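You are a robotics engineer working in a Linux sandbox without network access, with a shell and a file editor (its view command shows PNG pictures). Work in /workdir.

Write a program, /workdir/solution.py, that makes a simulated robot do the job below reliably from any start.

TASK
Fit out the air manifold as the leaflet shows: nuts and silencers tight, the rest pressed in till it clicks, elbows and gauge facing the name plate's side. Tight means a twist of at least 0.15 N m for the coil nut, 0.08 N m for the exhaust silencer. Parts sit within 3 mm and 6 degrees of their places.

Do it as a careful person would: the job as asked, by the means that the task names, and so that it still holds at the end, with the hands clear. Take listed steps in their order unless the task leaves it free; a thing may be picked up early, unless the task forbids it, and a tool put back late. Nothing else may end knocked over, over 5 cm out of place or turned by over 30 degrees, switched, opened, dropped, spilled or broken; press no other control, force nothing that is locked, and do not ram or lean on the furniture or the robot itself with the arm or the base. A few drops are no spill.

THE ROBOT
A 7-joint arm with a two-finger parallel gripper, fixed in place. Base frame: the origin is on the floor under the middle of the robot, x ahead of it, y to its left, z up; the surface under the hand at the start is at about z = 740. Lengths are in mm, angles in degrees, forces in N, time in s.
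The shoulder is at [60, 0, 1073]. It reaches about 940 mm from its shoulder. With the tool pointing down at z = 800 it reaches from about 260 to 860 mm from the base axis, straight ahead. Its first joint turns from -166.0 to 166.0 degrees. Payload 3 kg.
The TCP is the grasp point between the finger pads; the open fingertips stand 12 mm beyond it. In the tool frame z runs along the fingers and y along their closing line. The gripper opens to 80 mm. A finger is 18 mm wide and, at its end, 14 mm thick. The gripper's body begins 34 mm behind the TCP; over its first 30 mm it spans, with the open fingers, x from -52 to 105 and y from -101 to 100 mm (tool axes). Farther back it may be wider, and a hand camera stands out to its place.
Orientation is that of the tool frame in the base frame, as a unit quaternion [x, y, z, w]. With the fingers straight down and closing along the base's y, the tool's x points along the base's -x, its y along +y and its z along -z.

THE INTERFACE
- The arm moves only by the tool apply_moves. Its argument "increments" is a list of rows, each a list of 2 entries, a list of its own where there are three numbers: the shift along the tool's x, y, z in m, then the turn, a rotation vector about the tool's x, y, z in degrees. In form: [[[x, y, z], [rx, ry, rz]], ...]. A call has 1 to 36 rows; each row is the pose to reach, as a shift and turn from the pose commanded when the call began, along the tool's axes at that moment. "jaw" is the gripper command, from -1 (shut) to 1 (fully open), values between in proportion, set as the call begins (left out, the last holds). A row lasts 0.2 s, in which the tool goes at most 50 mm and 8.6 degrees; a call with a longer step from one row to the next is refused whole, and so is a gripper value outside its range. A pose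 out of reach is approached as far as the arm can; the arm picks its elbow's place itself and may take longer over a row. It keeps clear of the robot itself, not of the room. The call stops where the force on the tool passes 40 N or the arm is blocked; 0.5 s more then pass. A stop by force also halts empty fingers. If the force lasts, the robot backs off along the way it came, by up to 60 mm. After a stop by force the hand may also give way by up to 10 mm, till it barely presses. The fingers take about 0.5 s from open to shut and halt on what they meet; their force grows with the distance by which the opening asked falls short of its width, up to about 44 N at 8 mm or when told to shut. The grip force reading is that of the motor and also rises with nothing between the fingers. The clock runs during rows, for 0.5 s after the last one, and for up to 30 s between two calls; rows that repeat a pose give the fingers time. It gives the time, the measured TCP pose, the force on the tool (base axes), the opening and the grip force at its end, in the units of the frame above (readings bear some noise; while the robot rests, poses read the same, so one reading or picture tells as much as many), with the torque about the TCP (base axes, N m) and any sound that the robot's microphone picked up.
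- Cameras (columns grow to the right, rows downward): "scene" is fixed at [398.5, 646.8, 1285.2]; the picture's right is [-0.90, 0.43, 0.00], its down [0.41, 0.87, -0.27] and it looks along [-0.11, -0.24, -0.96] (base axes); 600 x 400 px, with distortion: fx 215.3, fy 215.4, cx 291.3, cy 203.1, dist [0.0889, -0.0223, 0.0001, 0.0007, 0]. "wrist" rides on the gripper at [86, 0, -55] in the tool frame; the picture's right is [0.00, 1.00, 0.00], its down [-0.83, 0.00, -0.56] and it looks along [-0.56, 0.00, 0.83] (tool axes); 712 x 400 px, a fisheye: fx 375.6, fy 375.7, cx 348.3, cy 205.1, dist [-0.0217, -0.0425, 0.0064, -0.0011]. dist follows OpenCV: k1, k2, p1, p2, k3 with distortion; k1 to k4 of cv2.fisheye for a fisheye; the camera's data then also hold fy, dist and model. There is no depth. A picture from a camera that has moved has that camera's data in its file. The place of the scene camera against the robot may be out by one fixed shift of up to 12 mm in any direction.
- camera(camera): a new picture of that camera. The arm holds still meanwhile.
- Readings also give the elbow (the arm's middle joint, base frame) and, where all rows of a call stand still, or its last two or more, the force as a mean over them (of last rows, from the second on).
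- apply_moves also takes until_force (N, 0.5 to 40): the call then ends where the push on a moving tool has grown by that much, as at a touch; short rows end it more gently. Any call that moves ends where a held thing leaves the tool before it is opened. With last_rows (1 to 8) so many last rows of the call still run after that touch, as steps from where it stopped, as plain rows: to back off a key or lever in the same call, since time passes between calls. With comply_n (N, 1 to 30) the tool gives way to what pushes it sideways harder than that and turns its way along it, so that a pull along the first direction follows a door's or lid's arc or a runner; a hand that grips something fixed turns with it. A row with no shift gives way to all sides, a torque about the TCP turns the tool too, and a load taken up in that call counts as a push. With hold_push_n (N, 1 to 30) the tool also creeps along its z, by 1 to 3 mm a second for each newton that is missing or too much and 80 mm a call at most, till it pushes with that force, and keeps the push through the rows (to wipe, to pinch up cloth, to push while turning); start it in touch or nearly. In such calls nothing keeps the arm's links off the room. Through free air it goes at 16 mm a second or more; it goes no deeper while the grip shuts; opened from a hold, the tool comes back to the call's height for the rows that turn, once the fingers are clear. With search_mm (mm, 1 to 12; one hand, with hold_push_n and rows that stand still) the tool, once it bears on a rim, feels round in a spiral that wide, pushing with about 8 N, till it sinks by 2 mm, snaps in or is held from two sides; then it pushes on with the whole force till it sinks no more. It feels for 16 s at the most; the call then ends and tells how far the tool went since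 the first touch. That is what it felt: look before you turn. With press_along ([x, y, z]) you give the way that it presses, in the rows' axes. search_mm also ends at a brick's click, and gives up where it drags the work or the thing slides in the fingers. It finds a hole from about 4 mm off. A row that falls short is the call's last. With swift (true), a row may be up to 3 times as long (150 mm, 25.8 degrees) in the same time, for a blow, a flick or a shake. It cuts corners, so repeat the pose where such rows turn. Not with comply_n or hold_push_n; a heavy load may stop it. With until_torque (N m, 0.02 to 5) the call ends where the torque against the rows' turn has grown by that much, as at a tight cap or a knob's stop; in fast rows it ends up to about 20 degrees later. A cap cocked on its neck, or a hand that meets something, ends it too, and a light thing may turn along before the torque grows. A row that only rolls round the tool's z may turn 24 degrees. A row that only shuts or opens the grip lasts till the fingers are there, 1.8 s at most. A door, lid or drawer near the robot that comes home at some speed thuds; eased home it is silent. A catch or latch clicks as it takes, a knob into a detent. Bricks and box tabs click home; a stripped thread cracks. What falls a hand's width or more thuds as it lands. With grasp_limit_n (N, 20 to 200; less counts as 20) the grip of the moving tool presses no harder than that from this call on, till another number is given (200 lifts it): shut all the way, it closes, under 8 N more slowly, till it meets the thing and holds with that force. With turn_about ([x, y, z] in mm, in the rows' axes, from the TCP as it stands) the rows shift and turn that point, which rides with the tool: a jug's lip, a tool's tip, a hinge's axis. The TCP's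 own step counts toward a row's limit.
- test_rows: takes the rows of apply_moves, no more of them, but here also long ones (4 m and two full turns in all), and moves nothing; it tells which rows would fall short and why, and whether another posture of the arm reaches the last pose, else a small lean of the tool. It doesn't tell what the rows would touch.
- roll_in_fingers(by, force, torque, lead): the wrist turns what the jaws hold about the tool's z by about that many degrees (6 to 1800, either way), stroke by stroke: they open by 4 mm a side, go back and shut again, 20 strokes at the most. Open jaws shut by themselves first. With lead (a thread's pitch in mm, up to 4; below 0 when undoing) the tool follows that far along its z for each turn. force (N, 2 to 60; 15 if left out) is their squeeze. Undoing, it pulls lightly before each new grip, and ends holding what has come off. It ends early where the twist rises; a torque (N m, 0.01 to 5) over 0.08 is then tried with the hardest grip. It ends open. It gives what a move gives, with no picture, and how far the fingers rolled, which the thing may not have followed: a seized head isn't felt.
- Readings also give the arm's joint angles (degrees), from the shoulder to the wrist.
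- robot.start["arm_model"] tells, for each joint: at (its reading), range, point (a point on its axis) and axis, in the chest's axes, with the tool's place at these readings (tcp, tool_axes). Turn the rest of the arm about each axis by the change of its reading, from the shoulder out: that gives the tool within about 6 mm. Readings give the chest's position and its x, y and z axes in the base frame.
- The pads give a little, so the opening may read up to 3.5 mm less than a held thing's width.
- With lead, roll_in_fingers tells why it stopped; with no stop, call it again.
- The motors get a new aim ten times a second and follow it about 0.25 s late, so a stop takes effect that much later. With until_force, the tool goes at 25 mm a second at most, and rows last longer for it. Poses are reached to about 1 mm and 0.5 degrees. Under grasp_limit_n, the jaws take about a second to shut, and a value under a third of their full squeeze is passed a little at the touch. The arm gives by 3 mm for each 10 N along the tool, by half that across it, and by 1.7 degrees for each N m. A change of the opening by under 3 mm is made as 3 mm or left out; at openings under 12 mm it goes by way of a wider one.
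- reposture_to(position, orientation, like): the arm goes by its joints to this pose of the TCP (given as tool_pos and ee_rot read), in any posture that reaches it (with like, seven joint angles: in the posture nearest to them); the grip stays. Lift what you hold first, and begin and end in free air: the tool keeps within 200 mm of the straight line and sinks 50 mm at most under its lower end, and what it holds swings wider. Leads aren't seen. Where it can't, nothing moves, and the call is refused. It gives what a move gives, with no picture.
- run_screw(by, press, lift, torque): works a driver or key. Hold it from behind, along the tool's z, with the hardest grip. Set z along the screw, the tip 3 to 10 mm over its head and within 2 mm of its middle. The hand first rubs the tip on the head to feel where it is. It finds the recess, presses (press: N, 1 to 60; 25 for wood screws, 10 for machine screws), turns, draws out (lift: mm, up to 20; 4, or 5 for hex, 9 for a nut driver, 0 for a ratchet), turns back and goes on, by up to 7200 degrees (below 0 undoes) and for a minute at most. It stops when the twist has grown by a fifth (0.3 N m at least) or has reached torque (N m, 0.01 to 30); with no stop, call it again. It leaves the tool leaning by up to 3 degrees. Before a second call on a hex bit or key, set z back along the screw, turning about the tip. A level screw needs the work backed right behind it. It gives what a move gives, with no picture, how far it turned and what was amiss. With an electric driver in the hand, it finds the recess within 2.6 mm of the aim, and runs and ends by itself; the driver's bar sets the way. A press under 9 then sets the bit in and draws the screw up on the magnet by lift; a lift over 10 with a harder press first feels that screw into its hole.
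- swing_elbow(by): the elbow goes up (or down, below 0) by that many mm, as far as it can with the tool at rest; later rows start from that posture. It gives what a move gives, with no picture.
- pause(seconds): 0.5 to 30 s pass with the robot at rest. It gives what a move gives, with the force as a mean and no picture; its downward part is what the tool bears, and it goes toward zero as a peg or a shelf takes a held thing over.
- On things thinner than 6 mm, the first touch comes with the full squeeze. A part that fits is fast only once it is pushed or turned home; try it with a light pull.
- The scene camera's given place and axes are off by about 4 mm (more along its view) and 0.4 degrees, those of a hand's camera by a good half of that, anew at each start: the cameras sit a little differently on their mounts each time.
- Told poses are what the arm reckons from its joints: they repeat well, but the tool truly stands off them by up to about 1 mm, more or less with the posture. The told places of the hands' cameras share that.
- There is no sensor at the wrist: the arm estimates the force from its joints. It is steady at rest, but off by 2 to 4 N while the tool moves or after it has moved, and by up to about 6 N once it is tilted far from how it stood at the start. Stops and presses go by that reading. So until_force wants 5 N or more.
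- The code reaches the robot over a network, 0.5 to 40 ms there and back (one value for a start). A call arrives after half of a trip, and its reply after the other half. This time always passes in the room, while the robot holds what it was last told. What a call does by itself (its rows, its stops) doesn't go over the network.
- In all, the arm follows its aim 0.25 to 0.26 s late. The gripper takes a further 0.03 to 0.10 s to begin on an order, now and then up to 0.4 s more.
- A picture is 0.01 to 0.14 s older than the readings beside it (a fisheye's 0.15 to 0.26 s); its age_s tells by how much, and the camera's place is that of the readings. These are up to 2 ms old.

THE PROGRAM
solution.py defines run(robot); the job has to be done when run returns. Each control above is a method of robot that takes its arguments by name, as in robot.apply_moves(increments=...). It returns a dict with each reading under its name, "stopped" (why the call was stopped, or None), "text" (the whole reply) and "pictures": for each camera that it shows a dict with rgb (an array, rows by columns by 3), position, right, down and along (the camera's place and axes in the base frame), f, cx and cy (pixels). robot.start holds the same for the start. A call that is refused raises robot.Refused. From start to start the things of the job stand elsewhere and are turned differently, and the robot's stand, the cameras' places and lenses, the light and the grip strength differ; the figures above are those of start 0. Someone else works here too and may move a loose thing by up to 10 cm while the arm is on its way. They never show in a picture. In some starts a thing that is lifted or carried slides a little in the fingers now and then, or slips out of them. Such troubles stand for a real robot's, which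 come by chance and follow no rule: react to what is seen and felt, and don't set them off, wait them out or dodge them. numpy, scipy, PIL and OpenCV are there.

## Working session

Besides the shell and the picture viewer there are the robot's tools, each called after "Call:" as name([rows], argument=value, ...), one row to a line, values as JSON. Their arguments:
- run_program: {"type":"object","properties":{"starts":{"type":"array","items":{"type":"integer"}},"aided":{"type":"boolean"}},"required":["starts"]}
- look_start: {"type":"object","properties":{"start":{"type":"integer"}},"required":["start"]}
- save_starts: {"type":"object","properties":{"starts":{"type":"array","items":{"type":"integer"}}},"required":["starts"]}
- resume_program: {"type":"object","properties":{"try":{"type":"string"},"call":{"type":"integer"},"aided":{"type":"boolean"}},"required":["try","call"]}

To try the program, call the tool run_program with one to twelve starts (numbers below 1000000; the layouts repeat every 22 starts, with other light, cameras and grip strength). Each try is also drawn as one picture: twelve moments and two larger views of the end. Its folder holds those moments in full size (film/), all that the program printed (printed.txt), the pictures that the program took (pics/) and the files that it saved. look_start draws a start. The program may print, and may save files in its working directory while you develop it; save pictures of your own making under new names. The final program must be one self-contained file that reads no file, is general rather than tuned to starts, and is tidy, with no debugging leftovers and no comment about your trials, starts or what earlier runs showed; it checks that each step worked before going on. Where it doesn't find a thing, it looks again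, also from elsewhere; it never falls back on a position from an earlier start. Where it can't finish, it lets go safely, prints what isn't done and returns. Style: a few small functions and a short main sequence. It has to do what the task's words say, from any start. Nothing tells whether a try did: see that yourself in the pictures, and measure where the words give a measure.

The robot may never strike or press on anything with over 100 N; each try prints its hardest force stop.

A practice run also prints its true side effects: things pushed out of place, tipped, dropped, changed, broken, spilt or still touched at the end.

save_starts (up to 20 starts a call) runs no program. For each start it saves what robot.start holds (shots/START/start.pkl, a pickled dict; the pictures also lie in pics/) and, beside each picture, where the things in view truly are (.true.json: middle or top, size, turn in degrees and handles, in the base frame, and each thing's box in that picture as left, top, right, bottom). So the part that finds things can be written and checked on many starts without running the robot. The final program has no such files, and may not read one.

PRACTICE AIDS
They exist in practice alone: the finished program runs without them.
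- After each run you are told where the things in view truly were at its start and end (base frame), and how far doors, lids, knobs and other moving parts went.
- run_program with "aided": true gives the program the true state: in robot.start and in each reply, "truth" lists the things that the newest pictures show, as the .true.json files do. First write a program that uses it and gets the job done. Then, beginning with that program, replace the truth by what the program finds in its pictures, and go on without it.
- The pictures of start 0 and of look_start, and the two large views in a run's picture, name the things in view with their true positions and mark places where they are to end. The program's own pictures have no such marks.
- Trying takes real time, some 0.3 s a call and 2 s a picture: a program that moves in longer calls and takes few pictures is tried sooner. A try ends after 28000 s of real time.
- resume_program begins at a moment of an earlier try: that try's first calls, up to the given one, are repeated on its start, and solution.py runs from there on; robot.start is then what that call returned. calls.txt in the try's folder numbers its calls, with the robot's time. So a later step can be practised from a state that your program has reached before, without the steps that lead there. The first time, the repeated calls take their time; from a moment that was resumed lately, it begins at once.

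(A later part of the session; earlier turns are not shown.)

```bash
cd /workdir/dev && cat src/e_arm.py src/f_room.py src/g_plan.py
```

```text
# ---------------------------------------------------------------- the arm

SHOULDER = np.array([60.0, 0.0, 1073.0])
UPPER, FORE = np.array([82.5, 0.0, 316.0]), np.array([-82.5, 0.0, 384.0])
WRIST_OFFSET, TOOL_LENGTH = 88.0, 207.0
LIMITS = np.array([[-164, 164], [-99, 99], [-164, 164], [22, 174], [-164, 164], [-33, 179], [-209, 119]], float)


def links(q):
    """The poses of the forearm's end and of the tool at the joint angles q."""
    elbow = pose(SHOULDER) @ turn(Z, q[0]) @ turn(Y, q[1]) @ turn(Z, q[2]) @ pose(UPPER) @ turn(Y, q[3])
    wrist = elbow @ pose(FORE) @ turn(Z, q[4])
    return wrist, wrist @ turn(Y, q[5]) @ shift(-WRIST_OFFSET) @ turn(Z, q[6]) @ shift(z=TOOL_LENGTH)


def spun(vectors, axis, angles):
    """Each row of vectors turned about the y (1) or z (2) axis by its own angle in radians."""
    i, j = (axis + 1) % 3, (axis + 2) % 3
    out, c, s = np.array(vectors), np.cos(angles), np.sin(angles)
    out[..., i], out[..., j] = c * vectors[..., i] - s * vectors[..., j], s * vectors[..., i] + c * vectors[..., j]
    return out


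def postures(tool):
    """All sets of joint angles that put the tool there, one for each degree of the last joint."""
    q7 = np.radians(np.arange(*LIMITS[6]))
    axes = spun(np.repeat(tool[:3, None, :3], len(q7), 1), 2, q7)
    reach = tool[:3, 3] - TOOL_LENGTH * tool[:3, 2] - SHOULDER + WRIST_OFFSET * axes[..., 0].T
    bend = ((reach ** 2).sum(1) - UPPER @ UPPER - FORE @ FORE) / (2 * norm(UPPER) * norm(FORE))
    q4 = np.radians(angle_between(UPPER, FORE)) + np.arccos(np.clip(bend, -1, 1))
    in_forearm = spun(np.tile(UPPER, (len(q7), 1)), 1, -q4) + FORE
    in_wrist = np.einsum("ni,inj->nj", reach, axes)
    sine = -in_wrist[:, 1] / in_forearm[:, 0]
    ok = np.tile(np.flatnonzero((abs(bend) < 1) & (abs(sine) < 1)), 2)
    q4, q7, q5 = q4[ok], q7[ok], np.arcsin(sine[ok])
    q5[len(ok) // 2:] = np.pi - q5[len(ok) // 2:]
    q6 = np.arctan2(in_forearm[ok, 0] * np.cos(q5), in_forearm[ok, 2]) - np.arctan2(in_wrist[ok, 0], in_wrist[ok, 2])
    R = spun(spun(spun(axes[:, ok], 1, q6), 2, q5), 1, q4)
    q = np.degrees([np.arctan2(R[1, :, 2], R[0, :, 2]), np.arccos(np.clip(R[2, :, 2], -1, 1)),
                    np.arctan2(R[2, :, 1], -R[2, :, 0]), q4, q5, q6, q7]).T
    q = np.vstack([q, q * (1, -1, 1, 1, 1, 1, 1) + (180, 0, 180, 0, 0, 0, 0)])
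    q[:, :6] = wrapped(q[:, :6])
    return q[joint_room(q).min(1) > 3]


def joint_room(q):
    return np.minimum(q - LIMITS[:, 0], LIMITS[:, 1] - q)


def strain(q):
    """How awkward a posture is: near a joint's end, or with the elbow swung aside."""
    return 3 * np.exp(-joint_room(q) / 10).sum(-1) + (q[..., 2] / 40) ** 2 + (q[..., 4] / 120) ** 2


def posture(tool, near=None):
    """The easiest posture for a tool pose, or the one nearest to `near`; None if it is out of reach."""
    q = postures(tool)
    q = q[abs(q[:, 2]) < 75]
    if not len(q):
        return None
    return q[np.argmin(strain(q) + (0 if near is None else (((q - near) / 15) ** 2).sum(1)))]


def hand_pose(place, azimuth, lean=0.0):
    """Fingers down with the camera looking towards `azimuth`; a positive lean lowers the camera."""
    return pose(place) @ turn(Z, azimuth) @ turn(Y, 180 - lean)



class Trouble(Exception):
    """A step that did not work out."""


class Arm:
    """The robot's controls, in terms of poses. `tool` is the measured pose, `aim` the commanded one."""

    def __init__(self, robot):
        self.robot, self.heard = robot, ""
        self.note(robot.start)

    def note(self, reply, aim=None):
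        self.tool = pose(reply["tool_pos"], Rotation.from_quat(reply["ee_rot"]).as_matrix())
        self.aim = self.tool if aim is None or reply.get("stopped") else aim
        self.joints, self.gap = np.array(reply["joint angles"]), reply["finger_gap"]
        self.heard += "".join(line for line in reply.get("text", "").splitlines() if line.startswith("heard"))
        return reply

    def move(self, goal, step=30.0, still=0, **options):
        """Goes straight to a pose; tells whether nothing stopped it."""
        twist = twist_between(self.aim, goal)
        count = min(int(max(norm(twist[:3]) / step, norm(twist[3:]) / 7)) + 1, 36 - still)
        stations = [nudged(self.aim, twist * (k + 1) / count) for k in range(count)] + [goal] * still
        rows = [twist_between(np.eye(4), inv(self.aim) @ T) for T in stations]
        reply = self.robot.apply_moves(increments=[[(r[:3] / 1000).tolist(), r[3:].tolist()] for r in rows], **options)
        return not self.note(reply, None if "hold_push_n" in options else goal)["stopped"]

    def swing(self, joints):
        """Goes to a posture by the joints, in stages that stay close to the even way there."""
        count = int(abs((joints - self.joints) / (60, 60, 60, 60, 80, 80, 170)).max()) + 1
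        for q in np.linspace(self.joints, joints, count + 1)[1:]:
            T = links(q)[1]
            reply = self.robot.reposture_to(position=T[:3, 3].tolist(), like=q.tolist(),
                                            orientation=Rotation.from_matrix(T[:3, :3]).as_quat().tolist())
            if self.note(reply, T)["stopped"]:
                raise Trouble("the arm was stopped on its way")

    def grip(self, opening):
        self.move(self.aim, jaw=min(opening, 80) / 40 - 1)

    def push(self, force, **options):
        """Presses straight down."""
        self.move(self.aim, still=7, hold_push_n=force, press_along=(-self.aim[2, :3]).tolist(), **options)

    def picture(self):
        self.note(self.robot.pause(seconds=0.5), self.aim)
        return self.robot.camera(camera="wrist")["pictures"]["wrist"]


# ---------------------------------------------------------------- keeping clear

def spaced(a, b, step):
    return np.linspace(a, b, int(np.abs(np.subtract(b, a)).max() / step) + 2)


def shell(step, *levels):
    """Points (x, y, z, radius) over a piece of the hand; each level is a rectangle (z, x0, x1, y0, y1)."""
    return np.array([(x, y, z, 0) for a, b in zip(levels, levels[1:]) for z, x0, x1, y0, y1 in spaced(a, b, step)
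                     for x in spaced(x0, x1, step) for y in spaced(y0, y1, step)
                     if z == levels[0][0] or x in (x0, x1) or y in (y0, y1)])


FINGER_POINTS = shell(5, (12, -9, 9, 0, 14.5), (-6, -9, 9, 0, 16.5), (-21, -10, 10, 5, 26), (-34, -10, 10, 10, 26))
HAND_POINTS = np.vstack([shell(8, (-34, -17, 17, -102, 102), (-55, -25, 25, -102, 102), (-110, -25, 25, -102, 102)),
                         shell(8, (-47, -52, -25, -17, 17), (-85, -52, -25, -17, 17)),
                         shell(8, (-52, 75, 110, -16, 16), (-85, 25, 110, -16, 16)),
                         [(0, 0, z, 47) for z in range(-150, -291, -35)], [(0, -60, -150, 35)]])
ARM_POINTS = np.array([(0, 0, 0, 55), (0, -80, 0, 55)] + [(0, -80, z, 45) for z in (-60, -120, -180)]
                      + [(0, 0, z, 60) for z in (-240, -300, -384)], float)
FACES = np.array([turn(Z, a)[:3, 0] for a in range(0, 360, 30)] + [Z, LEAFLET_SLOPE[:3, 2]])
SURROUNDINGS = [box("room", (-1500, 1500), (360, 1500), (-100, 1500), step=999),
                box("room", (-1500, -610), (-350, 360), (-100, 60), step=999),
                box("room", (610, 1500), (-350, 360), (-100, 60), step=999)]


class Room:
    """Things as upright prisms, so that whatever is clear of them can go straight up."""

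    def __init__(self, things):
        planes, self.costs = [], {}
        for thing in things:
            level = thing.pose[:3, np.argmin(abs(thing.pose[2, :3]).round(1))]
            faces = FACES @ turn(Z, heading(level))[:3, :3].T
            planes += [np.c_[faces, -(carry(thing.pose, solid.corners) @ faces.T).max(0)]
                       for solid in thing.solids if np.ptp(solid.corners, axis=0).min() > 1]
        self.planes = np.array(planes)

    def distances(self, points):
        """For each prism that may be near, how far each of these points (x, y, z, radius) is from it."""
        low, high = (points[:, :3] - points[:, 3:]).min(0), (points[:, :3] + points[:, 3:]).max(0)
        normals, offsets = self.planes[..., :3], self.planes[..., 3]
        near = self.planes[(np.minimum(normals * low, normals * high).sum(2) + offsets).max(1) < 130]
        return (near[..., :3] @ points[:, :3].T + near[..., 3:]).max(1) - points[:, 3]

    def gaps(self, joints, opening, load=None):
        """How far the arm in a posture stays from the table and from each thing near it."""
        wrist, tool = links(joints)
        finger = FINGER_POINTS + (0, opening / 2, 0, 0)
        local = [HAND_POINTS, finger, finger * (1, -1, 1, 1)] + ([] if load is None else [np.pad(load, ((0, 0), (0, 1)))])
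        points = np.vstack([np.c_[carry(T, p[:, :3]), p[:, 3]] for T, p in ((tool, np.vstack(local)), (wrist, ARM_POINTS))])
        height = points[:, 2] - points[:, 3] - TABLE_TOP
        return np.r_[height.min(), self.distances(points).min(1)]

    def cost(self, tool, opening):
        """How awkward and how cramped a tool pose is; infinite if it can't be had."""
        key = (tool.round(2) + 0.0).tobytes(), opening
        if key not in self.costs:
            q = posture(tool)
            gaps = np.zeros(1) if q is None else self.gaps(q, opening)
            self.costs[key] = strain(q) + 6 * np.exp(-gaps / 3).sum() if gaps.min() > 1 else np.inf
        return self.costs[key]

    def is_open(self, joints, opening, load, margin=12):
        """Whether the arm may swing through a posture: well off all things, and above any part lying unseen."""
        gaps = self.gaps(joints, opening, load)
        return gaps.min() > margin and gaps[0] > 26 + margin

    def open_above(self, tool, level, near, opening, load):
        """The lowest open posture straight above a tool pose, from a level on."""
        for z in np.arange(max(level, tool[2, 3]), 1200, 10):
            q = posture(raised(tool, z - tool[2, 3]), near)
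            if q is not None and self.is_open(q, opening, load, 15):
                return q
        raise Trouble("there is no room above the hand")

    def way(self, tool, joints, goal, opening, load):
        """Postures to swing through from above one tool pose to above another, as low as is safe."""
        for retract in (False, True):
            for level in (0, 850, 890, 940):
                ends = [self.open_above(T, level, q, opening, load) for T, q in ((tool, joints), (goal, posture(goal)))]
                homes = [np.r_[heading(links(q)[1][:, 3] - np.r_[SHOULDER, 0]), 0, 0, 128, 0, 52, q[6]] for q in ends]
                way = [ends[0], *(homes if retract else ()), ends[1]]
                if all(self.is_open(q, opening, load) for a, b in zip(way, way[1:]) for q in spaced(a, b, 2)):
                    return way
        raise Trouble("there is no free way for the arm")


# ---------------------------------------------------------------- planning

# Where a part may be pinched: the middle of the pads, the closing line, the width there, and a cost.
PINCHES = {
    "silencer": [((0, 0, 23), Y, 15, 0)],
    "coil": [((0, 0, 22), X, 28, 0), ((0, 0, 26), Y, 30, 2)],
    "nut": [((0, 0, 11), Y, 22.6, 0)],
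    "plug": [((0, 0, 18), X, 26, 0), ((0, 2.5, 15), Y, 31, 5), ((0, 0, 9), Z, 34, 5)],
    "elbow": [((0, -3, 17), X, 14, 0), ((0, -8, 16), Y, 30, 5)],
    "cap": [((0, 0, 12), Y, 14, 0), ((0, 0, 16), Y, 14, 2)],
    "gauge": [((0, 0, 36), Y, 20, 0), ((0, 0, 33), X, 40.5, 5)],
}
ROUND = ("silencer", "nut", "cap")
RACKS = {"silencer": ("rack", THREAD_HOLES), "plug": ("plug rack", PEG_HOLES), "elbow": ("rack", STEM_HOLES),
         "cap": ("rack", STEM_HOLES), "gauge": ("rack", STEM_HOLES)}
ROUTES = (("block",), ("rack", "block"), ("table", "block"), ("table", "rack", "block"), ("table", "table", "block"))
PLAY, RELEASE = 10, 5  # by how much the jaws are wider than a part as they come to it, and as they leave it


@dataclass
class Move:
    """One pick and place: the part goes from `source` to `goal`; `grasp` is the tool's pose in the part's frame."""
    cost: float
    part: Thing
    source: np.ndarray
    grasp: np.ndarray
    width: float
    goal: np.ndarray
    host: Thing


def alike(kind, T):
    """The poses of a part that can't be told from T."""
    return [T @ turn(Z, yaw) for yaw in range(0, 360, 12)] if kind in ROUND and abs(T[2, 2]) > 0.9 else [T]


def free_spots(room, table, near):
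    """A few open places on the table within easy reach."""
    spots = carry(table.pose, [(x, y, 0) for x in range(-500, 501, 20) for y in range(-270, 271, 20)])
    openness = np.minimum(room.distances(np.pad(spots, ((0, 0), (0, 1)))).min(0), 100)
    strays = np.maximum(abs(norm((spots - SHOULDER)[:, :2], axis=1) - 560) - 100, 0)
    chosen = []
    for k in np.argsort(0.08 * norm(spots - near, axis=1) + 0.4 * strays - openness):
        if len(chosen) < 4 and openness[k] > 42 and all(norm(spots[k] - other) > 70 for other in chosen):
            chosen.append(spots[k])
    return chosen


class Planner:
    """Finds how to get one part to its seat: straight, by standing it up in a rack, or by laying it elsewhere first."""

    def __init__(self, part, seat, room, scenery, whim):
        self.kind, self.room, self.whim = part.name, room, whim
        rack, holes = RACKS.get(self.kind, ("rack", ()))
        self.hosts = {"block": scenery["block"], "rack": scenery[rack], "table": scenery["table"]}
        self.goals = {
            "block": [(0, T) for T in alike(self.kind, seat)],
            "rack": [(0, scenery[rack].pose @ shift(*at) @ turn(Z, yaw)) for at in holes for yaw in range(0, 360, 15)],
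            "table": [(drop / 2, raised(resting(self.kind, rest, yaw, spot).pose, drop))
                      for spot in free_spots(room, scenery["table"], part.centre())
                      for rest in RESTS[self.kind][0] + (SIDES if self.kind == "coil" else [])
                      for yaw in range(0, 360, 30) for drop in (0, 12)],
        }

    def grasps(self, T, leans):
        floor = Thing(self.kind, SHAPES[self.kind], T).corners()[:, 2].min()
        for source in alike(self.kind, T):
            for centre, axis, width, cost in PINCHES[self.kind]:
                closing = source[:3, :3] @ axis
                for side, lean in product((90, -90), leans) if abs(closing[2]) < 0.2 else ():
                    tool = hand_pose(carry(source, centre), heading(closing) + side, lean) @ shift(z=-3)
                    tool = raised(tool, max(0, floor + 2 - carry(tool, [(-9, 0, 12), (9, 0, 12)])[:, 2].min()))
                    yield cost + (lean / 60) ** 2 + self.room.cost(tool, width + PLAY), source, inv(source) @ tool, width

    def moves(self, part, stage):
        """The best move to each goal of a stage, the cheapest first."""
        upright = stage == "block" and self.kind != "coil"
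        grasps = {}
        for grasp in sorted(self.grasps(part.pose, (0,) if upright else range(-60, 31, 5)), key=first):
            if np.isfinite(grasp[0]):
                grasps.setdefault((grasp[2].round(1) + 0.0).tobytes(), grasp)
        moves = []
        for extra, goal in self.goals[stage]:
            options = [Move(cost + extra + self.room.cost(goal @ grasp, width + RELEASE) + self.whim(),
                            part, source, grasp, width, goal, self.hosts[stage])
                       for cost, source, grasp, width in grasps.values()
                       if (goal @ grasp)[2, 2] < -(0.995 if upright else 0.85 if stage == "block" else 0.33)]
            moves += [min(options, key=cost_of)] if options else []
        return sorted((move for move in moves if np.isfinite(move.cost)), key=cost_of)

    def first_move(self, part, route):
        """The move that begins a route, if all of the route can be done."""
        return next((move for move in self.moves(part, route[0])[:40]
                     if len(route) == 1 or self.first_move(part.at(move.goal), route[1:])), None)
```

```bash
cd /workdir/dev && cat src/h_bench.py src/i_job.py; cat debug.py lib.py mk.sh x_survey.py pr.sh t_scene.py
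```

```text
# ---------------------------------------------------------------- knowing the bench

COUNTS = {"silencer": 2, "coil": 3, "nut": 3, "plug": 3, "elbow": 3, "cap": 3, "gauge": 1}
SLABS = {"block": ((268, 84), 34), "rack": ((220, 130), 20), "plug rack": ((190, 50), 16)}


def sweep(arm, offset):
    """Pictures of the whole table from high up, along two arcs."""
    pictures = []
    for radius, lean, azimuths in ((400, -20, range(110, -51, -32)), (560, 0, range(-45, 112, 26))):
        for azimuth in np.add(azimuths, offset):
            tool = hand_pose(carry(pose(SHOULDER) @ turn(Z, azimuth), (radius, 0, 30)), azimuth, lean)
            arm.swing(posture(tool @ pose(-MOUNT[:3, 3])))
            pictures.append(arm.picture())
    return pictures


def find_table(views):
    """The table, with its y pointing away from the robot, and the room that the leaflet takes on it."""
    table, sheet = (Thing(name, SCENERY[name], np.eye(4)) for name in ("table", "leaflet"))
    table.pose = find_slab(views, table, (1200, 700), TABLE_TOP, [])
    table.pose = table.pose @ turn(Z, 180 * (table.pose[:2, 1] @ table.pose[:2, 3] < 0))
    table.pose, _ = fit(views, table, [], (20, 20, 0.01, 0.01, 0.01, 2), (12, 8, 5, 3))
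    sheet.pose, agreement = fit(views, sheet.at(find_leaflet(views, table)), [], (10, 10, 0.01, 0.01, 0.01, 3), (8, 5, 3))
    if agreement < 0.1:
        raise Trouble("the leaflet was not found")
    return {"table": table, "leaflet": replace(sheet, solids=SCENERY["leaflet's room"])}


def find_fixture(views, name, scenery):
    """The block or a rack, found by its colour and turned the right way round by its holes."""
    slab, (size, height), others = Thing(name, SCENERY[name], np.eye(4)), SLABS[name], list(scenery.values())
    rough = find_slab(views, slab, size, TABLE_TOP + height, others[1:], scenery["table"])
    best = sorted(map(copy, views), key=lambda v: norm(v.project(rough[:3, 3]) - v.centre) + norm(v.eye - rough[:3, 3]))[:5]
    fix = inv(best[0].told) @ best[0].camera if name == "block" else None
    fits = [fit(best, slab.at(rough @ shift(y=y) @ turn(Z, yaw)), others, (5, 5, 0.01, 0.01, 0.01, 3), (8, 5, 3, 2), fix=fix)
            for y in (0, -10, 10, -20, 20) for yaw in (0, 180)]
    slab.pose, agreement = max(fits, key=itemgetter(1))
    if agreement < 0.3:
        raise Trouble(f"the {name} was not found")
    return slab


class Bench:
    """What is known of the things on the table, and the ways to look at them and to move among them."""

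    def __init__(self, arm):
        self.arm, self.fix, self.tint = arm, np.eye(4), None
        self.scenery, self.fitted, self.loose = {}, [], []
        self.held = None  # its pose is in the tool's frame
        self.spots = self.doubt = None  # places on the table, and how badly each needs a look
        self.chance = np.random.default_rng(0)

    def things(self, but=None):
        return [thing for thing in [*self.scenery.values(), *self.fitted, *self.loose] if thing is not but]

    def room(self, but=None):
        return Room(self.things(but) + [Thing("room", SURROUNDINGS, self.scenery["table"].pose)])

    def travel(self, goal):
        """Lifts the hand clear, swings it over and lowers it to a pose."""
        arm, load = self.arm, self.held.corners() if self.held else None
        way = self.room().way(arm.aim, arm.joints, goal, arm.gap, load)
        self.go_straight(raised(arm.aim, links(way[0])[1][2, 3] - arm.aim[2, 3]))
        for joints in way[1:]:
            arm.swing(joints)
        self.go_straight(goal)

    def go_straight(self, goal):
        if norm(twist_between(self.arm.aim, goal)) > 1 and not self.arm.move(goal, step=20):
            raise Trouble("the hand was stopped")

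    def look(self):
        return View(self.arm.picture(), self.arm.gap, self.fix, self.tint)

    def look_down_at(self, place, distance=200, azimuth=None):
        """A picture of a place from above, if wished with the camera looking towards an azimuth."""
        room, options = self.room(), []
        for az, lean, far in product(range(0, 360, 20), (-34, -20, -5, 10), (0, 50, 100)):
            tool = hand_pose(place, az, lean) @ pose(-MOUNT[:3, 3] - (distance + far) * MOUNT[:3, 2])
            wish = 0 if azimuth is None else (wrapped(az - azimuth) / 30) ** 2
            q = posture(tool)
            if q is not None:
                options.append((strain(q) + wish + ((lean + 30) / 25) ** 2 + far / 25, tool, q))
        self.arm.grip(80) if self.arm.gap < 75 else None
        for _, tool, q in sorted(options, key=first):
            if room.is_open(q, 80, None, 20):
                self.travel(tool)
                return self.look()
        raise Trouble("a place can't be looked at")

    def survey(self, offset=0):
        """Finds the scenery, learns how the camera sits by looking at the block from all sides, and finds the parts."""
        pictures = sweep(self.arm, offset)
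        self.tint = table_shade(np.vstack([p["rgb"][::4, ::4] for p in pictures]), (0.14, 0.05),
                                (0.12, 0.1, 0.08, 0.06, 0.05, 0.04, 0.04, 0.04))[:2]
        views = [View(picture, self.arm.gap, self.fix, self.tint) for picture in pictures]
        self.scenery = find_table(views)
        block = self.scenery["block"] = find_fixture(views, "block", self.scenery)
        close = [self.look_down_at(carry(block.pose, (x, 0, 0)), 170, heading(block.pose[:, 0]) + yaw)
                 for x, yaw in ((-60, 0), (0, 90), (60, 180), (0, 270))]
        block.pose, _ = fit(close + views, block, self.things(block), (3, 3, 0.3, 0.02, 0.02, 1), (12, 6, 3, 2, 2), fix=self.fix)
        self.fix = inv(close[0].told) @ close[0].camera
        for name in ("rack", "plug rack"):
            self.scenery[name] = find_fixture(views, name, self.scenery)
        spots = carry(self.scenery["table"].pose, [(x, y, 10) for x in range(-560, 561, 35) for y in range(-315, 316, 35)])
        free = self.room().distances(np.pad(spots + 40 * Z, ((0, 0), (0, 1)))).min(0) > 0
        self.spots = spots[free & (norm(spots - SHOULDER, axis=1) < 1020)]
        self.doubt = np.ones(len(self.spots))
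        for view in close + views:
            self.take_stock(view)
        self.search(COUNTS, 12)

    def suspect(self, place):
        """Notes that a part may lie unseen about a place."""
        self.doubt += 3 * np.exp(-(norm((self.spots - place)[:, :2], axis=1) / 130) ** 2)

    def take_stock(self, view):
        """Brings the loose parts up to date with a picture: drops those that are gone, adds new and clearer ones."""
        unclear = []
        for part in list(self.loose):
            gain, share = presence(view, part, self.things(part))
            blur = blur_of(view, part, share)
            if blur < 450 and gain < (0.4 if part.blur else 0.2):
                self.loose.remove(part)
                self.suspect(part.centre())
            elif blur < 0.8 * part.blur:
                self.loose.remove(part)
                unclear.append(part)
        self.loose += find_parts(view, self.things())
        self.loose += [part for part in unclear if all(norm(part.centre() - p.centre()) > 20 for p in self.loose)]
        ranges = norm(self.spots - view.eye, axis=1)
        seen = view.shows(view.project(self.spots))
        seen &= view.trace(self.things(), (self.spots - view.eye) / ranges[:, None])[0] > ranges - 45
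        self.doubt[seen] = np.minimum(self.doubt, (ranges / 550) ** 2)[seen]

    def search(self, counts, looks):
        """Looks where a look is most needed, till so many parts of each kind are known."""
        for _ in range(looks):
            if all(sum(part.name == kind for part in self.loose) >= count for kind, count in counts.items()):
                return
            nearness = np.exp(-(norm(self.spots[:, None] - self.spots, axis=2) / 70) ** 2)
            k = np.argmax(nearness @ self.doubt ** 2)
            self.doubt = self.doubt * (1 - 0.8 * nearness[k]) + 0.02
            self.take_stock(self.look_down_at(self.spots[k], 230, self.chance.uniform(0, 360)))


# ---------------------------------------------------------------- the job

# How far above its seat a part meets the rim of its hole, and how far above it it may stand once it has gone in.
ENTRY = {"silencer": (5, 7), "coil": (41, 4), "nut": (9, 11), "plug": (8, 5), "elbow": (14, 6), "cap": (14, 6), "gauge": (14, 6)}
TWISTS = {"silencer": 0.12, "nut": 0.2}

# The leaflet's steps: each part and its seat on the block.
STEPS = ([("silencer", shift(*at)) for at in EXHAUSTS]
         + [("coil", shift(*at) @ turn(Z, 0)) for at in STEMS]
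         + [("nut", shift(*at, 32)) for at in STEMS]
         + [("plug", shift(x, y + 31, 14)) for x, y in STEMS]
         + [("elbow", shift(*at)) for at in PORTS[0:6:2]]
         + [("cap", shift(*at)) for at in PORTS[1:6:2]]
         + [("gauge", shift(*PORTS[6]))])


def next_move(bench, kind, seat, failures):
    """The best next move for any part of a kind, after a close look at that part."""
    for _ in range(8):
        bench.search({kind: 1}, 20)
        parts = [part for part in bench.loose if part.name == kind]
        planners = [Planner(part, seat, bench.room(part), bench.scenery, lambda: failures * bench.chance.random())
                    for part in parts]
        moves = ([move for move in map(Planner.first_move, planners, parts, [route] * len(parts)) if move] for route in ROUTES)
        move = min(next(filter(None, moves), []), key=lambda m: m.cost + m.part.blur / 30, default=None)
        doubtful = move.part if move else max(parts, key=attrgetter("blur"), default=None)
        if not doubtful or doubtful.blur <= 260:
            break
        bench.take_stock(bench.look_down_at(doubtful.centre()))
        doubtful.blur = 260
    if not move:
        raise Trouble(f"no {kind} can be brought to its seat" if parts else f"no {kind} was found")
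    return move


def take(bench, move):
    """Checks from just above that the part still lies there, and grips it."""
    arm, part = bench.arm, move.part
    arm.grip(move.width + 40)
    room, planned = bench.room(), move.source @ move.grasp
    bench.travel(links(room.open_above(raised(planned, 35), 0, posture(planned), arm.gap, None))[1])
    view = bench.look()
    bench.take_stock(view)
    if part not in bench.loose:
        raise Trouble(f"the {part.name} is no longer where it was")
    spread = (2, 2, 0.01, 0.01, 0.01, 6) if part.blur else (1, 1, 1, 2, 2, 6)
    before, (part.pose, _) = part.pose, fit([view], part, bench.things(part), spread, (10, 5, 3, 2))
    source = part.pose @ inv(before) @ move.source
    tool = pose((source @ move.grasp)[:3, 3], planned[:3, :3])
    if part.name not in ROUND or abs(source[2, 2]) < 0.9:
        tool = nudged(tool, twist_between(move.source, source) * (0, 0, 0, 0, 0, 1))
    if np.isinf(bench.room(part).cost(tool, move.width + PLAY)):
        raise Trouble(f"there is no room to grip the {part.name}")
    arm.move(raised(tool, arm.aim[2, 3] - tool[2, 3]), jaw=(move.width + PLAY) / 40 - 1)
    if not arm.move(tool, step=5, until_force=7) and arm.tool[2, 3] > tool[2, 3] + 4:
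        part.blur = np.inf
        raise Trouble(f"the hand met something on its way to the {part.name}")
    arm.grip(0)
    if not -4 < arm.gap - move.width < 2:
        part.blur = np.inf
        raise Trouble(f"the {part.name} was not gripped as meant")
    bench.loose.remove(part)
    bench.held = part.at(inv(nudged(tool, twist_between(tool, arm.tool) * (1, 1, 1, 0, 0, 0))) @ source)
    bench.held.pose = inv(move.grasp) if False else bench.held.pose


def sight(bench, move):
    """Sees from just above where the hole lies and how the part sits in the fingers; gives the part's goal."""
    view, host = bench.look(), move.host
    part = bench.held.at(view.tool @ bench.held.pose)
    part.pose, _ = fit([view], part, bench.things(), (1.5, 0.5, 0.7, 0.5, 2, 0.5), (8, 4, 2, 2), view.tool[:3, :3])
    bench.held.pose = inv(view.tool) @ part.pose
    seen, agreement = fit([view], host, bench.things(host) + [part], (1.5, 1.5, 0.7, 0.05, 0.05, 0.4), (8, 4, 2, 2))
    if agreement < 0.15:
        raise Trouble(f"the {host.name} is not where it was")
    return seen @ inv(host.pose) @ move.goal


def insert(bench, move):
    """Lowers the held part into its hole, feeling round for it if it bears on the rim; gives the part's goal."""
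    arm, (rim, inside) = bench.arm, ENTRY[move.part.name]
    bench.travel(raised(move.goal @ inv(bench.held.pose), rim + 7))
    goal = sight(bench, move)
    tool = goal @ inv(bench.held.pose)
    arm.move(raised(tool, rim + 5), still=1)
    arm.heard = ""
    arm.move(raised(tool, -2 if move.host.name == "block" else 1), step=3, until_force=6)
    if arm.tool[2, 3] > tool[2, 3] + inside:
        arm.push(10, search_mm=5)
    if arm.tool[2, 3] > tool[2, 3] + inside:
        raise Trouble(f"the {move.part.name} did not go into its hole")
    return goal


def press_home(arm):
    for force in (18, 26, 30, 30):
        if not any(sound in arm.heard for sound in ("snap", "click")):
            arm.push(force)
    return any(sound in arm.heard for sound in ("snap", "click"))


def screw_tight(arm, seat, twist):
    """Turns till the twist is reached, with the hand kept over the thread's middle."""
    for by in (200, 1000, 1000, 1000, 500):
        reply = arm.note(arm.robot.roll_in_fingers(by=by, lead=1.0, torque=twist))
        if "rose to the torque" in reply["text"]:
            return True
        arm.move(shift(*(seat - arm.aim)[:2, 3]) @ arm.aim)
    return False


def let_go(bench, width):
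    """Opens the jaws a little and lifts the hand straight off."""
    arm, bench.held = bench.arm, None
    arm.grip(width + RELEASE) if arm.gap < width + 3 else None
    arm.move(raised(arm.aim, 45), step=10)


def seat_part(bench, move):
    """Puts the held part on the block, makes it fast, and checks in a picture that it sits there."""
    arm, kind = bench.arm, move.part.name
    goal = insert(bench, move)
    fast = kind == "coil" or (screw_tight(arm, goal, TWISTS[kind]) if kind in TWISTS else press_home(arm))
    let_go(bench, move.width)
    arm.grip(60)
    view, part = bench.look(), replace(move.part, pose=goal, blur=0)
    part.pose, _ = fit([view], part, bench.things(), (0.5, 0.5, 3, 1, 1, 5), (10, 5, 3, 2))
    gain, _ = presence(view, part, bench.things())
    print("SEATED", kind, fast, round(gain, 2), twist_between(goal, part.pose))
    if not fast or gain < 0.2:
        bench.loose.append(part)
        raise Trouble(f"the {kind} is not fast in its seat")
    bench.fitted.append(part.at(move.goal))


def stand_in_rack(bench, move):
    goal = insert(bench, move)
    bench.loose.append(replace(move.part, pose=goal, blur=0))
    let_go(bench, move.width)


def lay_down(bench, tool):
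    """Sets the held part on the table from a tool pose."""
    arm = bench.arm
    bench.travel(raised(tool, 15))
    arm.move(tool, step=3, until_force=6)
    part, width = bench.held.at(arm.tool @ bench.held.pose), arm.gap
    bench.loose.append(replace(part, blur=np.inf))
    let_go(bench, width)


def free_the_hand(bench):
    """After a mishap: lays a held part down where there is room, or notes where a lost one may lie."""
    arm = bench.arm
    if bench.held and arm.gap > 5:
        room, part = bench.room(), bench.held.at(arm.tool @ bench.held.pose)
        tools = [resting(part.name, part.pose, yaw, spot + drop * Z).pose @ inv(bench.held.pose) for drop in (1, 8, 16, 30)
                 for spot in free_spots(room, bench.scenery["table"], part.centre()) for yaw in range(0, 360, 30)]
        lay_down(bench, min(tools, key=lambda T: room.cost(T, arm.gap + RELEASE) + T[2, 3] / 2))
    elif bench.held:
        bench.suspect(arm.tool[:3, 3])
    let_go(bench, arm.gap)


def fit_part(bench, kind, seat):
    """Brings a part of a kind to a seat, move by move, looking and planning anew after each move and each mishap."""
    failures = 0
    while failures < 8:
        try:
            move = next_move(bench, kind, bench.scenery["block"].pose @ seat, failures)
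            take(bench, move)
            if move.host.name == "block":
                return seat_part(bench, move)
            if move.host.name == "table":
                lay_down(bench, move.goal @ inv(bench.held.pose))
            else:
                stand_in_rack(bench, move)
            failures += 0.3
        except Trouble as trouble:
            print(f"Trying again: {trouble}.")
            failures += 1
            free_the_hand(bench)
    raise Trouble(f"the {kind} could not be fitted")


def run(robot):
    bench = Bench(Arm(robot))
    try:
        bench.survey()
        for kind, seat in STEPS:
            fit_part(bench, kind, seat)
        print("The manifold is fitted out.")
    except (Trouble, robot.Refused) as trouble:
        print(f"Stopped: {trouble}. Not fitted: {', '.join(kind for kind, _ in STEPS[len(bench.fitted):])}.")
    let_go(bench, bench.arm.gap)


# ======== development logging ========
import pickle as _pk, time as _time
np.set_printoptions(precision=1,suppress=True,linewidth=220)
_S={'n':0,'t':0,'bench':None,'calls':0}
_note=Arm.note
def _log_note(self,reply,aim=None):
    r=_note(self,reply,aim); _S['t']=reply.get('t',0); _S['calls']+=1
    extra=[l for l in reply.get('text','').split('\n') if l.split(':')[0] not in ('t','tool_pos','ee_rot','force','ft_torque','finger_gap','finger_force','joint angles','elbow','chest position','chest axes','mean force')]
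    if _S['calls']>1: _LOG.write('%d t%.1f %s %s F%s gap %.1f %s\n'%(_S['calls']-1,_S['t'],_sys._getframe(1).f_code.co_name+'<'+_sys._getframe(2).f_code.co_name+'<'+_sys._getframe(3).f_code.co_name,reply['tool_pos'],reply['force'],reply['finger_gap'],' | '.join(extra)[:300])); _LOG.flush()
    return r
import sys as _sys
_LOG=open('log.txt','w')
Arm.note=_log_note
_print=print
def print(*a,**k):
    _print(*a,**k); _LOG.write('## '+' '.join(map(str,a))+'\n'); _LOG.flush()
def log(*a): _LOG.write('## '+' '.join(map(str,a))+'\n'); _LOG.flush()
def _dump(b):
    d=lambda ts:[(t.name,t.pose,t.blur) for t in ts]
    return dict(scenery=d(b.scenery.values()),fitted=d(b.fitted),loose=d(b.loose),held=d([b.held] if b.held else []),fix=b.fix,tint=b.tint,gap=b.arm.gap,tool=b.arm.tool,joints=b.arm.joints,spots=b.spots,doubt=b.doubt)
def _picture(self):
    self.note(self.robot.pause(seconds=0.5), self.aim)
    o=self.robot.camera(camera='wrist'); _S['calls']+=1; n=_S['calls']-1
    who=_sys._getframe(2).f_code.co_name
    _pk.dump(dict(who=who,truth=o.get('truth'),state=_dump(_S['bench']),cam={k:v for k,v in o['pictures']['wrist'].items() if k!='rgb'}),open('v%04d.pkl'%n,'wb'))
    log('picture',n,who)
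    return o['pictures']['wrist']
Arm.picture=_picture
_init=Bench.__init__
def _binit(self,arm): _init(self,arm); _S['bench']=self
Bench.__init__=_binit
_survey=Bench.survey
def _bsurvey(self,*a):
    _survey(self,*a); print('survey',_S['t'],'cpu',round(_time.process_time()),'fix',twist_between(np.eye(4),self.fix),'parts',len(self.loose),{k:sum(p.name==k for p in self.loose) for k in COUNTS if sum(p.name==k for p in self.loose)!=COUNTS[k]})
    _pk.dump(_dump(self),open('survey.pkl','wb'))
Bench.survey=_bsurvey
_take=take
def take(bench,move):
    T=move.source@move.grasp; G=move.goal@move.grasp; lean=lambda T:round(np.degrees(np.arcsin(-T[2,0])))
    log('MOVE',move.part.name,move.part.centre(),'->',move.host.name,move.goal[:3,3],'w',move.width,'lean',lean(T),lean(G),'cost %.1f'%move.cost,'cpu',round(_time.process_time()))
    return _take(bench,move)
_fit=fit
def fit(views,thing,others,*a,**k):
    r=_fit(views,thing,others,*a,**k); who=_sys._getframe(1).f_code.co_name
    if who in('take','sight','seat_part','survey','find_table'):
        tw=twist_between(thing.pose,r[0]); R=views[0].tool[:3,:3]; log('  fit',who,thing.name,'tool axes',R.T@tw[:3],R.T@tw[3:],'agree %.2f'%r[1])
    return r

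_ff=find_fixture
def find_fixture(views,name,scenery):
    r=_ff(views,name,scenery); L=inv(scenery['table'].pose); log(name,(L@r.pose)[:2,3],round(heading((L@r.pose)[:,0]),1),'leaflet',(L@scenery['leaflet'].pose)[:2,3],'agree',[round(_fit(views,r.at(r.pose@turn(Z,a)),list(scenery.values()),(1,1,.01,.01,.01,1),(2,))[1],2) for a in (0,180)])
    return r
import sys,time,glob as _g
for f in sorted(_g.glob('/workdir/dev/src/*.py')): exec(compile(open(f).read(),f,'exec'))
from data import *
np.set_printoptions(precision=1,suppress=True,linewidth=200)
def overlay(v,things,others=(),k=1,gamma=.7,color=(0,255,0)):
    im=cv2.resize((255*(v.rgb/255)**gamma).astype(np.uint8),None,fx=k,fy=k,interpolation=cv2.INTER_CUBIC)
    for t in things:
        P,_=outline(v,t,[o for o in others if o is not t])
        for p in (v.project(P)+.5)*k-.5: cv2.circle(im,(int(round(p[0])),int(round(p[1]))),0,color,-1)
    return im
def crop(v,t,others=(),size=200,half=None):
    P,_=outline(v,t,[o for o in others if o is not t]); px=v.project(P); cs=v.project(t.corners()); c=(cs.max(0)+cs.min(0))/2; h=half or (cs.max(0)-cs.min(0)).max()/2+10; s=size/2/h
    im=cv2.warpAffine((255*(v.rgb/255)**.65).astype(np.uint8),np.array([[s,0,size/2-s*c[0]],[0,s,size/2-s*c[1]]]),(size,size),flags=cv2.INTER_CUBIC)
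    for p in (px-c)*s+size/2: cv2.circle(im,(int(round(p[0])),int(round(p[1]))),0,(0,255,0),-1)
    return im
def load_scene(run):
    tint,fix,poses=pickle.load(open(f'/tmp/scene_{run}.pkl','rb'))
    return [View(p,0,fix,tint) for p in pics(run)[1:]],[Thing(n,SCENERY[n],T) for n,T in poses.items()]
KIND={'solenoid coil':'coil','coil nut':'nut','coil plug':'plug','elbow fitting':'elbow','blanking cap':'cap'}
def truth(s):
    d={}
    for c in ('scene','wrist'):
        for t in json.load(open(f'../shots/{s%22}/pics/000_{c}.true.json'))['things']: d[tuple(t['centre'])]=t
    return list(d.values())
def rundir(r): return _g.glob(f'../runs/{r}*')[0] if '_' not in str(r) else f'../runs/{r}'
def things_of(rows): return [Thing(n,SHAPES.get(n) or SCENERY["leaflet's room" if n=='leaflet' else n],T,b) for n,T,b in rows]
def load_view(run,n,fix=None):
    d=pickle.load(open(f'{rundir(run)}/v{n:04d}.pkl','rb')); st=d['state']
    p=dict(d['cam']); p['rgb']=cv2.imread(sorted(_g.glob(f'{rundir(run)}/pics/*_wrist.png'),key=lambda f:int(f.split('/')[-1].split('_')[0]))[-len(numbers(run)):][numbers(run).index(n)])[:,:,::-1].copy()
    if fix is not None: st['fix'],st['tint']=fix
    return View(p,st['gap'],st['fix'],st['tint']),d
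def numbers(run,who=None):
    L=[l.split() for l in open(f'{rundir(run)}/log.txt') if l.startswith('## picture')]
    return [int(l[2]) for l in L if who is None or l[3] in who]
def label(im,text,at=(3,14)): cv2.putText(im,text,tuple(int(a) for a in at),0,.45,(255,0,255)); return im
# sh mk.sh [extra.py ...]: development build; "sh mk.sh final" builds the clean one
if [ "$1" = final ]; then cat src/*.py > ../solution.py; else cat src/*.py debug.py "$@" > ../solution.py; fi
def run(robot):
    bench=Bench(Arm(robot)); bench.survey()
    for p in sorted(bench.loose,key=lambda p:heading(p.centre())):
        if p in bench.loose and p.blur>260: bench.take_stock(bench.look_down_at(p.centre()))
    _pk.dump(_dump(bench),open('final.pkl','wb'))
    print('t',_S['t'],'cpu',round(_time.process_time()),len(bench.loose),[p.name for p in bench.loose if p.blur>260])
sed 's/joints allow a turn[^]]*]//; s/: the force on the tool changed.*/ FORCE/' /workdir/runs/$1/printed.txt | cut -c1-${2:-240}
from lib import *
def scene(run):
    P=pics(run)[1:]
    tint=table_shade(np.vstack([p['rgb'][::4,::4] for p in P]),(.14,.05),(.12,.1,.08,.06,.05,.04,.04,.04))[:2]
    V=[View(p,0,np.eye(4),tint) for p in P]
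    T=lambda n:Thing(n,SCENERY[n],np.eye(4))
    table=T('table'); table.pose=find_slab(V,table,(1200,700),740,[])
    if table.pose[:2,1]@table.pose[:2,3]<0: table.pose=table.pose@turn(Z,180)
    table.pose,ag=fit(V,table,[],(20,20,.1,.01,.01,2),(12,8,5,3))
    leaf=T('leaflet'); leaf.pose=find_leaflet(V,table)
    leaf.pose,ag2=fit(V,leaf,[],(10,10,.1,.01,.01,3),(8,5,3))
    th=[table,leaf]
    for n,size,h in (('block',(268,84),34),('rack',(220,130),20),('plug rack',(190,50),16)):
        t=T(n); p=find_slab(V,t,size,740+h,th[1:],table)
        best=sorted(V,key=lambda v:norm(v.project(p[:3,3])-v.centre)+norm(v.eye-p[:3,3]))[:5]
        r=[fit(best,t.at(p@shift(y=y)@turn(Z,a)),th,(5,5,.01,.01,.01,3),(6,4,2),fix=np.eye(4)) for a in (0,180) for y in ((-20,-10,0,10,20) if n=='block' else (0,))]
        t.pose=max(r,key=lambda r:r[1])[0]; th.append(t); print(run,n,[int(x[1]*100) for x in r])
        for v in V: v.camera=v.told
    th[2].pose,_=fit(V,th[2],th[:2],(5,5,.01,.01,.01,3),(6,4,3,2),fix=np.eye(4)); fix=inv(V[0].told)@V[0].camera
    print(twist_between(np.eye(4),fix))
    for t in th[3:]: t.pose,_=fit(V,t,th[:3],(5,5,.01,.01,.01,3),(6,4,3,2))
    pickle.dump((tint,fix,{t.name:t.pose for t in th}),open(f'/tmp/scene_{run}.pkl','wb'))
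for s in range(22,33): t0=time.time(); scene(f'008_start{s}'); print(time.time()-t0)
```

```bash
cd /workdir && ls; ls runs | tr '\n' ' '; ls runs/014_start34; cat runs/014_start34/log.txt | cut -c1-200 | grep '##'; cat dev/data.py; ls /tmp/*.png | head -50; grep -n "def sheet" -A8 dev/*.py | head -30
```

```text
dev
pics
runs
shots
solution.py
start0
003_start2 004_start2 005_start2 006_start5 007_start2 008_start22 008_start23 008_start24 008_start25 008_start26 008_start27 008_start28 008_start29 008_start30 008_start31 008_start32 009_start2 010_start2 011_start2 012_start2 013_start33 014_start33 014_start34 014_start35 014_start36 014_start37 014_start38 014_start39 014_start40 014_start41 014_start42 014_start43 calls.txt
film
film.png
log.txt
pics
printed.txt
solution.py
v0004.pkl
v0007.pkl
v0010.pkl
v0013.pkl
v0016.pkl
v0020.pkl
v0023.pkl
v0026.pkl
v0029.pkl
v0032.pkl
v0035.pkl
v0038.pkl
v0041.pkl
v0045.pkl
v0048.pkl
v0054.pkl
v0057.pkl
## picture 4 survey
## picture 7 survey
## picture 10 survey
## picture 13 survey
## picture 16 survey
## picture 20 survey
## picture 23 survey
## picture 26 survey
## picture 29 survey
## picture 32 survey
## picture 35 survey
## picture 38 survey
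## picture 41 survey
##   fit find_table table tool axes [2.6 0.9 0.9] [-0.1 -0.   0.3] agree 0.37
##   fit find_table leaflet tool axes [1.7 0.8 0.6] [ 0.2 -0.  -0.4] agree 0.36
## block [ 27.  -35.8] -172.1 leaflet [ 58.  113.9] agree [np.float64(0.1), np.float64(0.07)]
## picture 45 look_down_at
## picture 48 look_down_at
## picture 54 look_down_at
## picture 57 look_down_at
##   fit survey block tool axes [ 1.3 -1.   1.1] [-0.5  0.   0.7] agree 0.09
import glob,pickle,json,os
from cam import load,sheet
def pics(run): return [load(f) for f in sorted(glob.glob(f'../runs/{run}/pics/*wrist.png'))]
/tmp/a.png
/tmp/b.png
/tmp/c.png
/tmp/sc0.png
/tmp/sc1.png
/tmp/sc2.png
/tmp/sc3.png
/tmp/wr0.png
/tmp/wr1.png
/tmp/wr2.png
/tmp/wr3.png
dev/cam.py:41:def sheet(ims,n,path):
dev/cam.py-42-    h=max(i.shape[0] for i in ims);w=max(i.shape[1] for i in ims)
dev/cam.py-43-    ims=[cv2.copyMakeBorder(i,0,h-i.shape[0],0,w-i.shape[1],0) for i in ims]
dev/cam.py-44-    while len(ims)%n: ims.append(np.zeros_like(ims[0]))
dev/cam.py-45-    cv2.imwrite(path,np.vstack([np.hstack(ims[i:i+n]) for i in range(0,len(ims),n)])[:,:,::-1])
```

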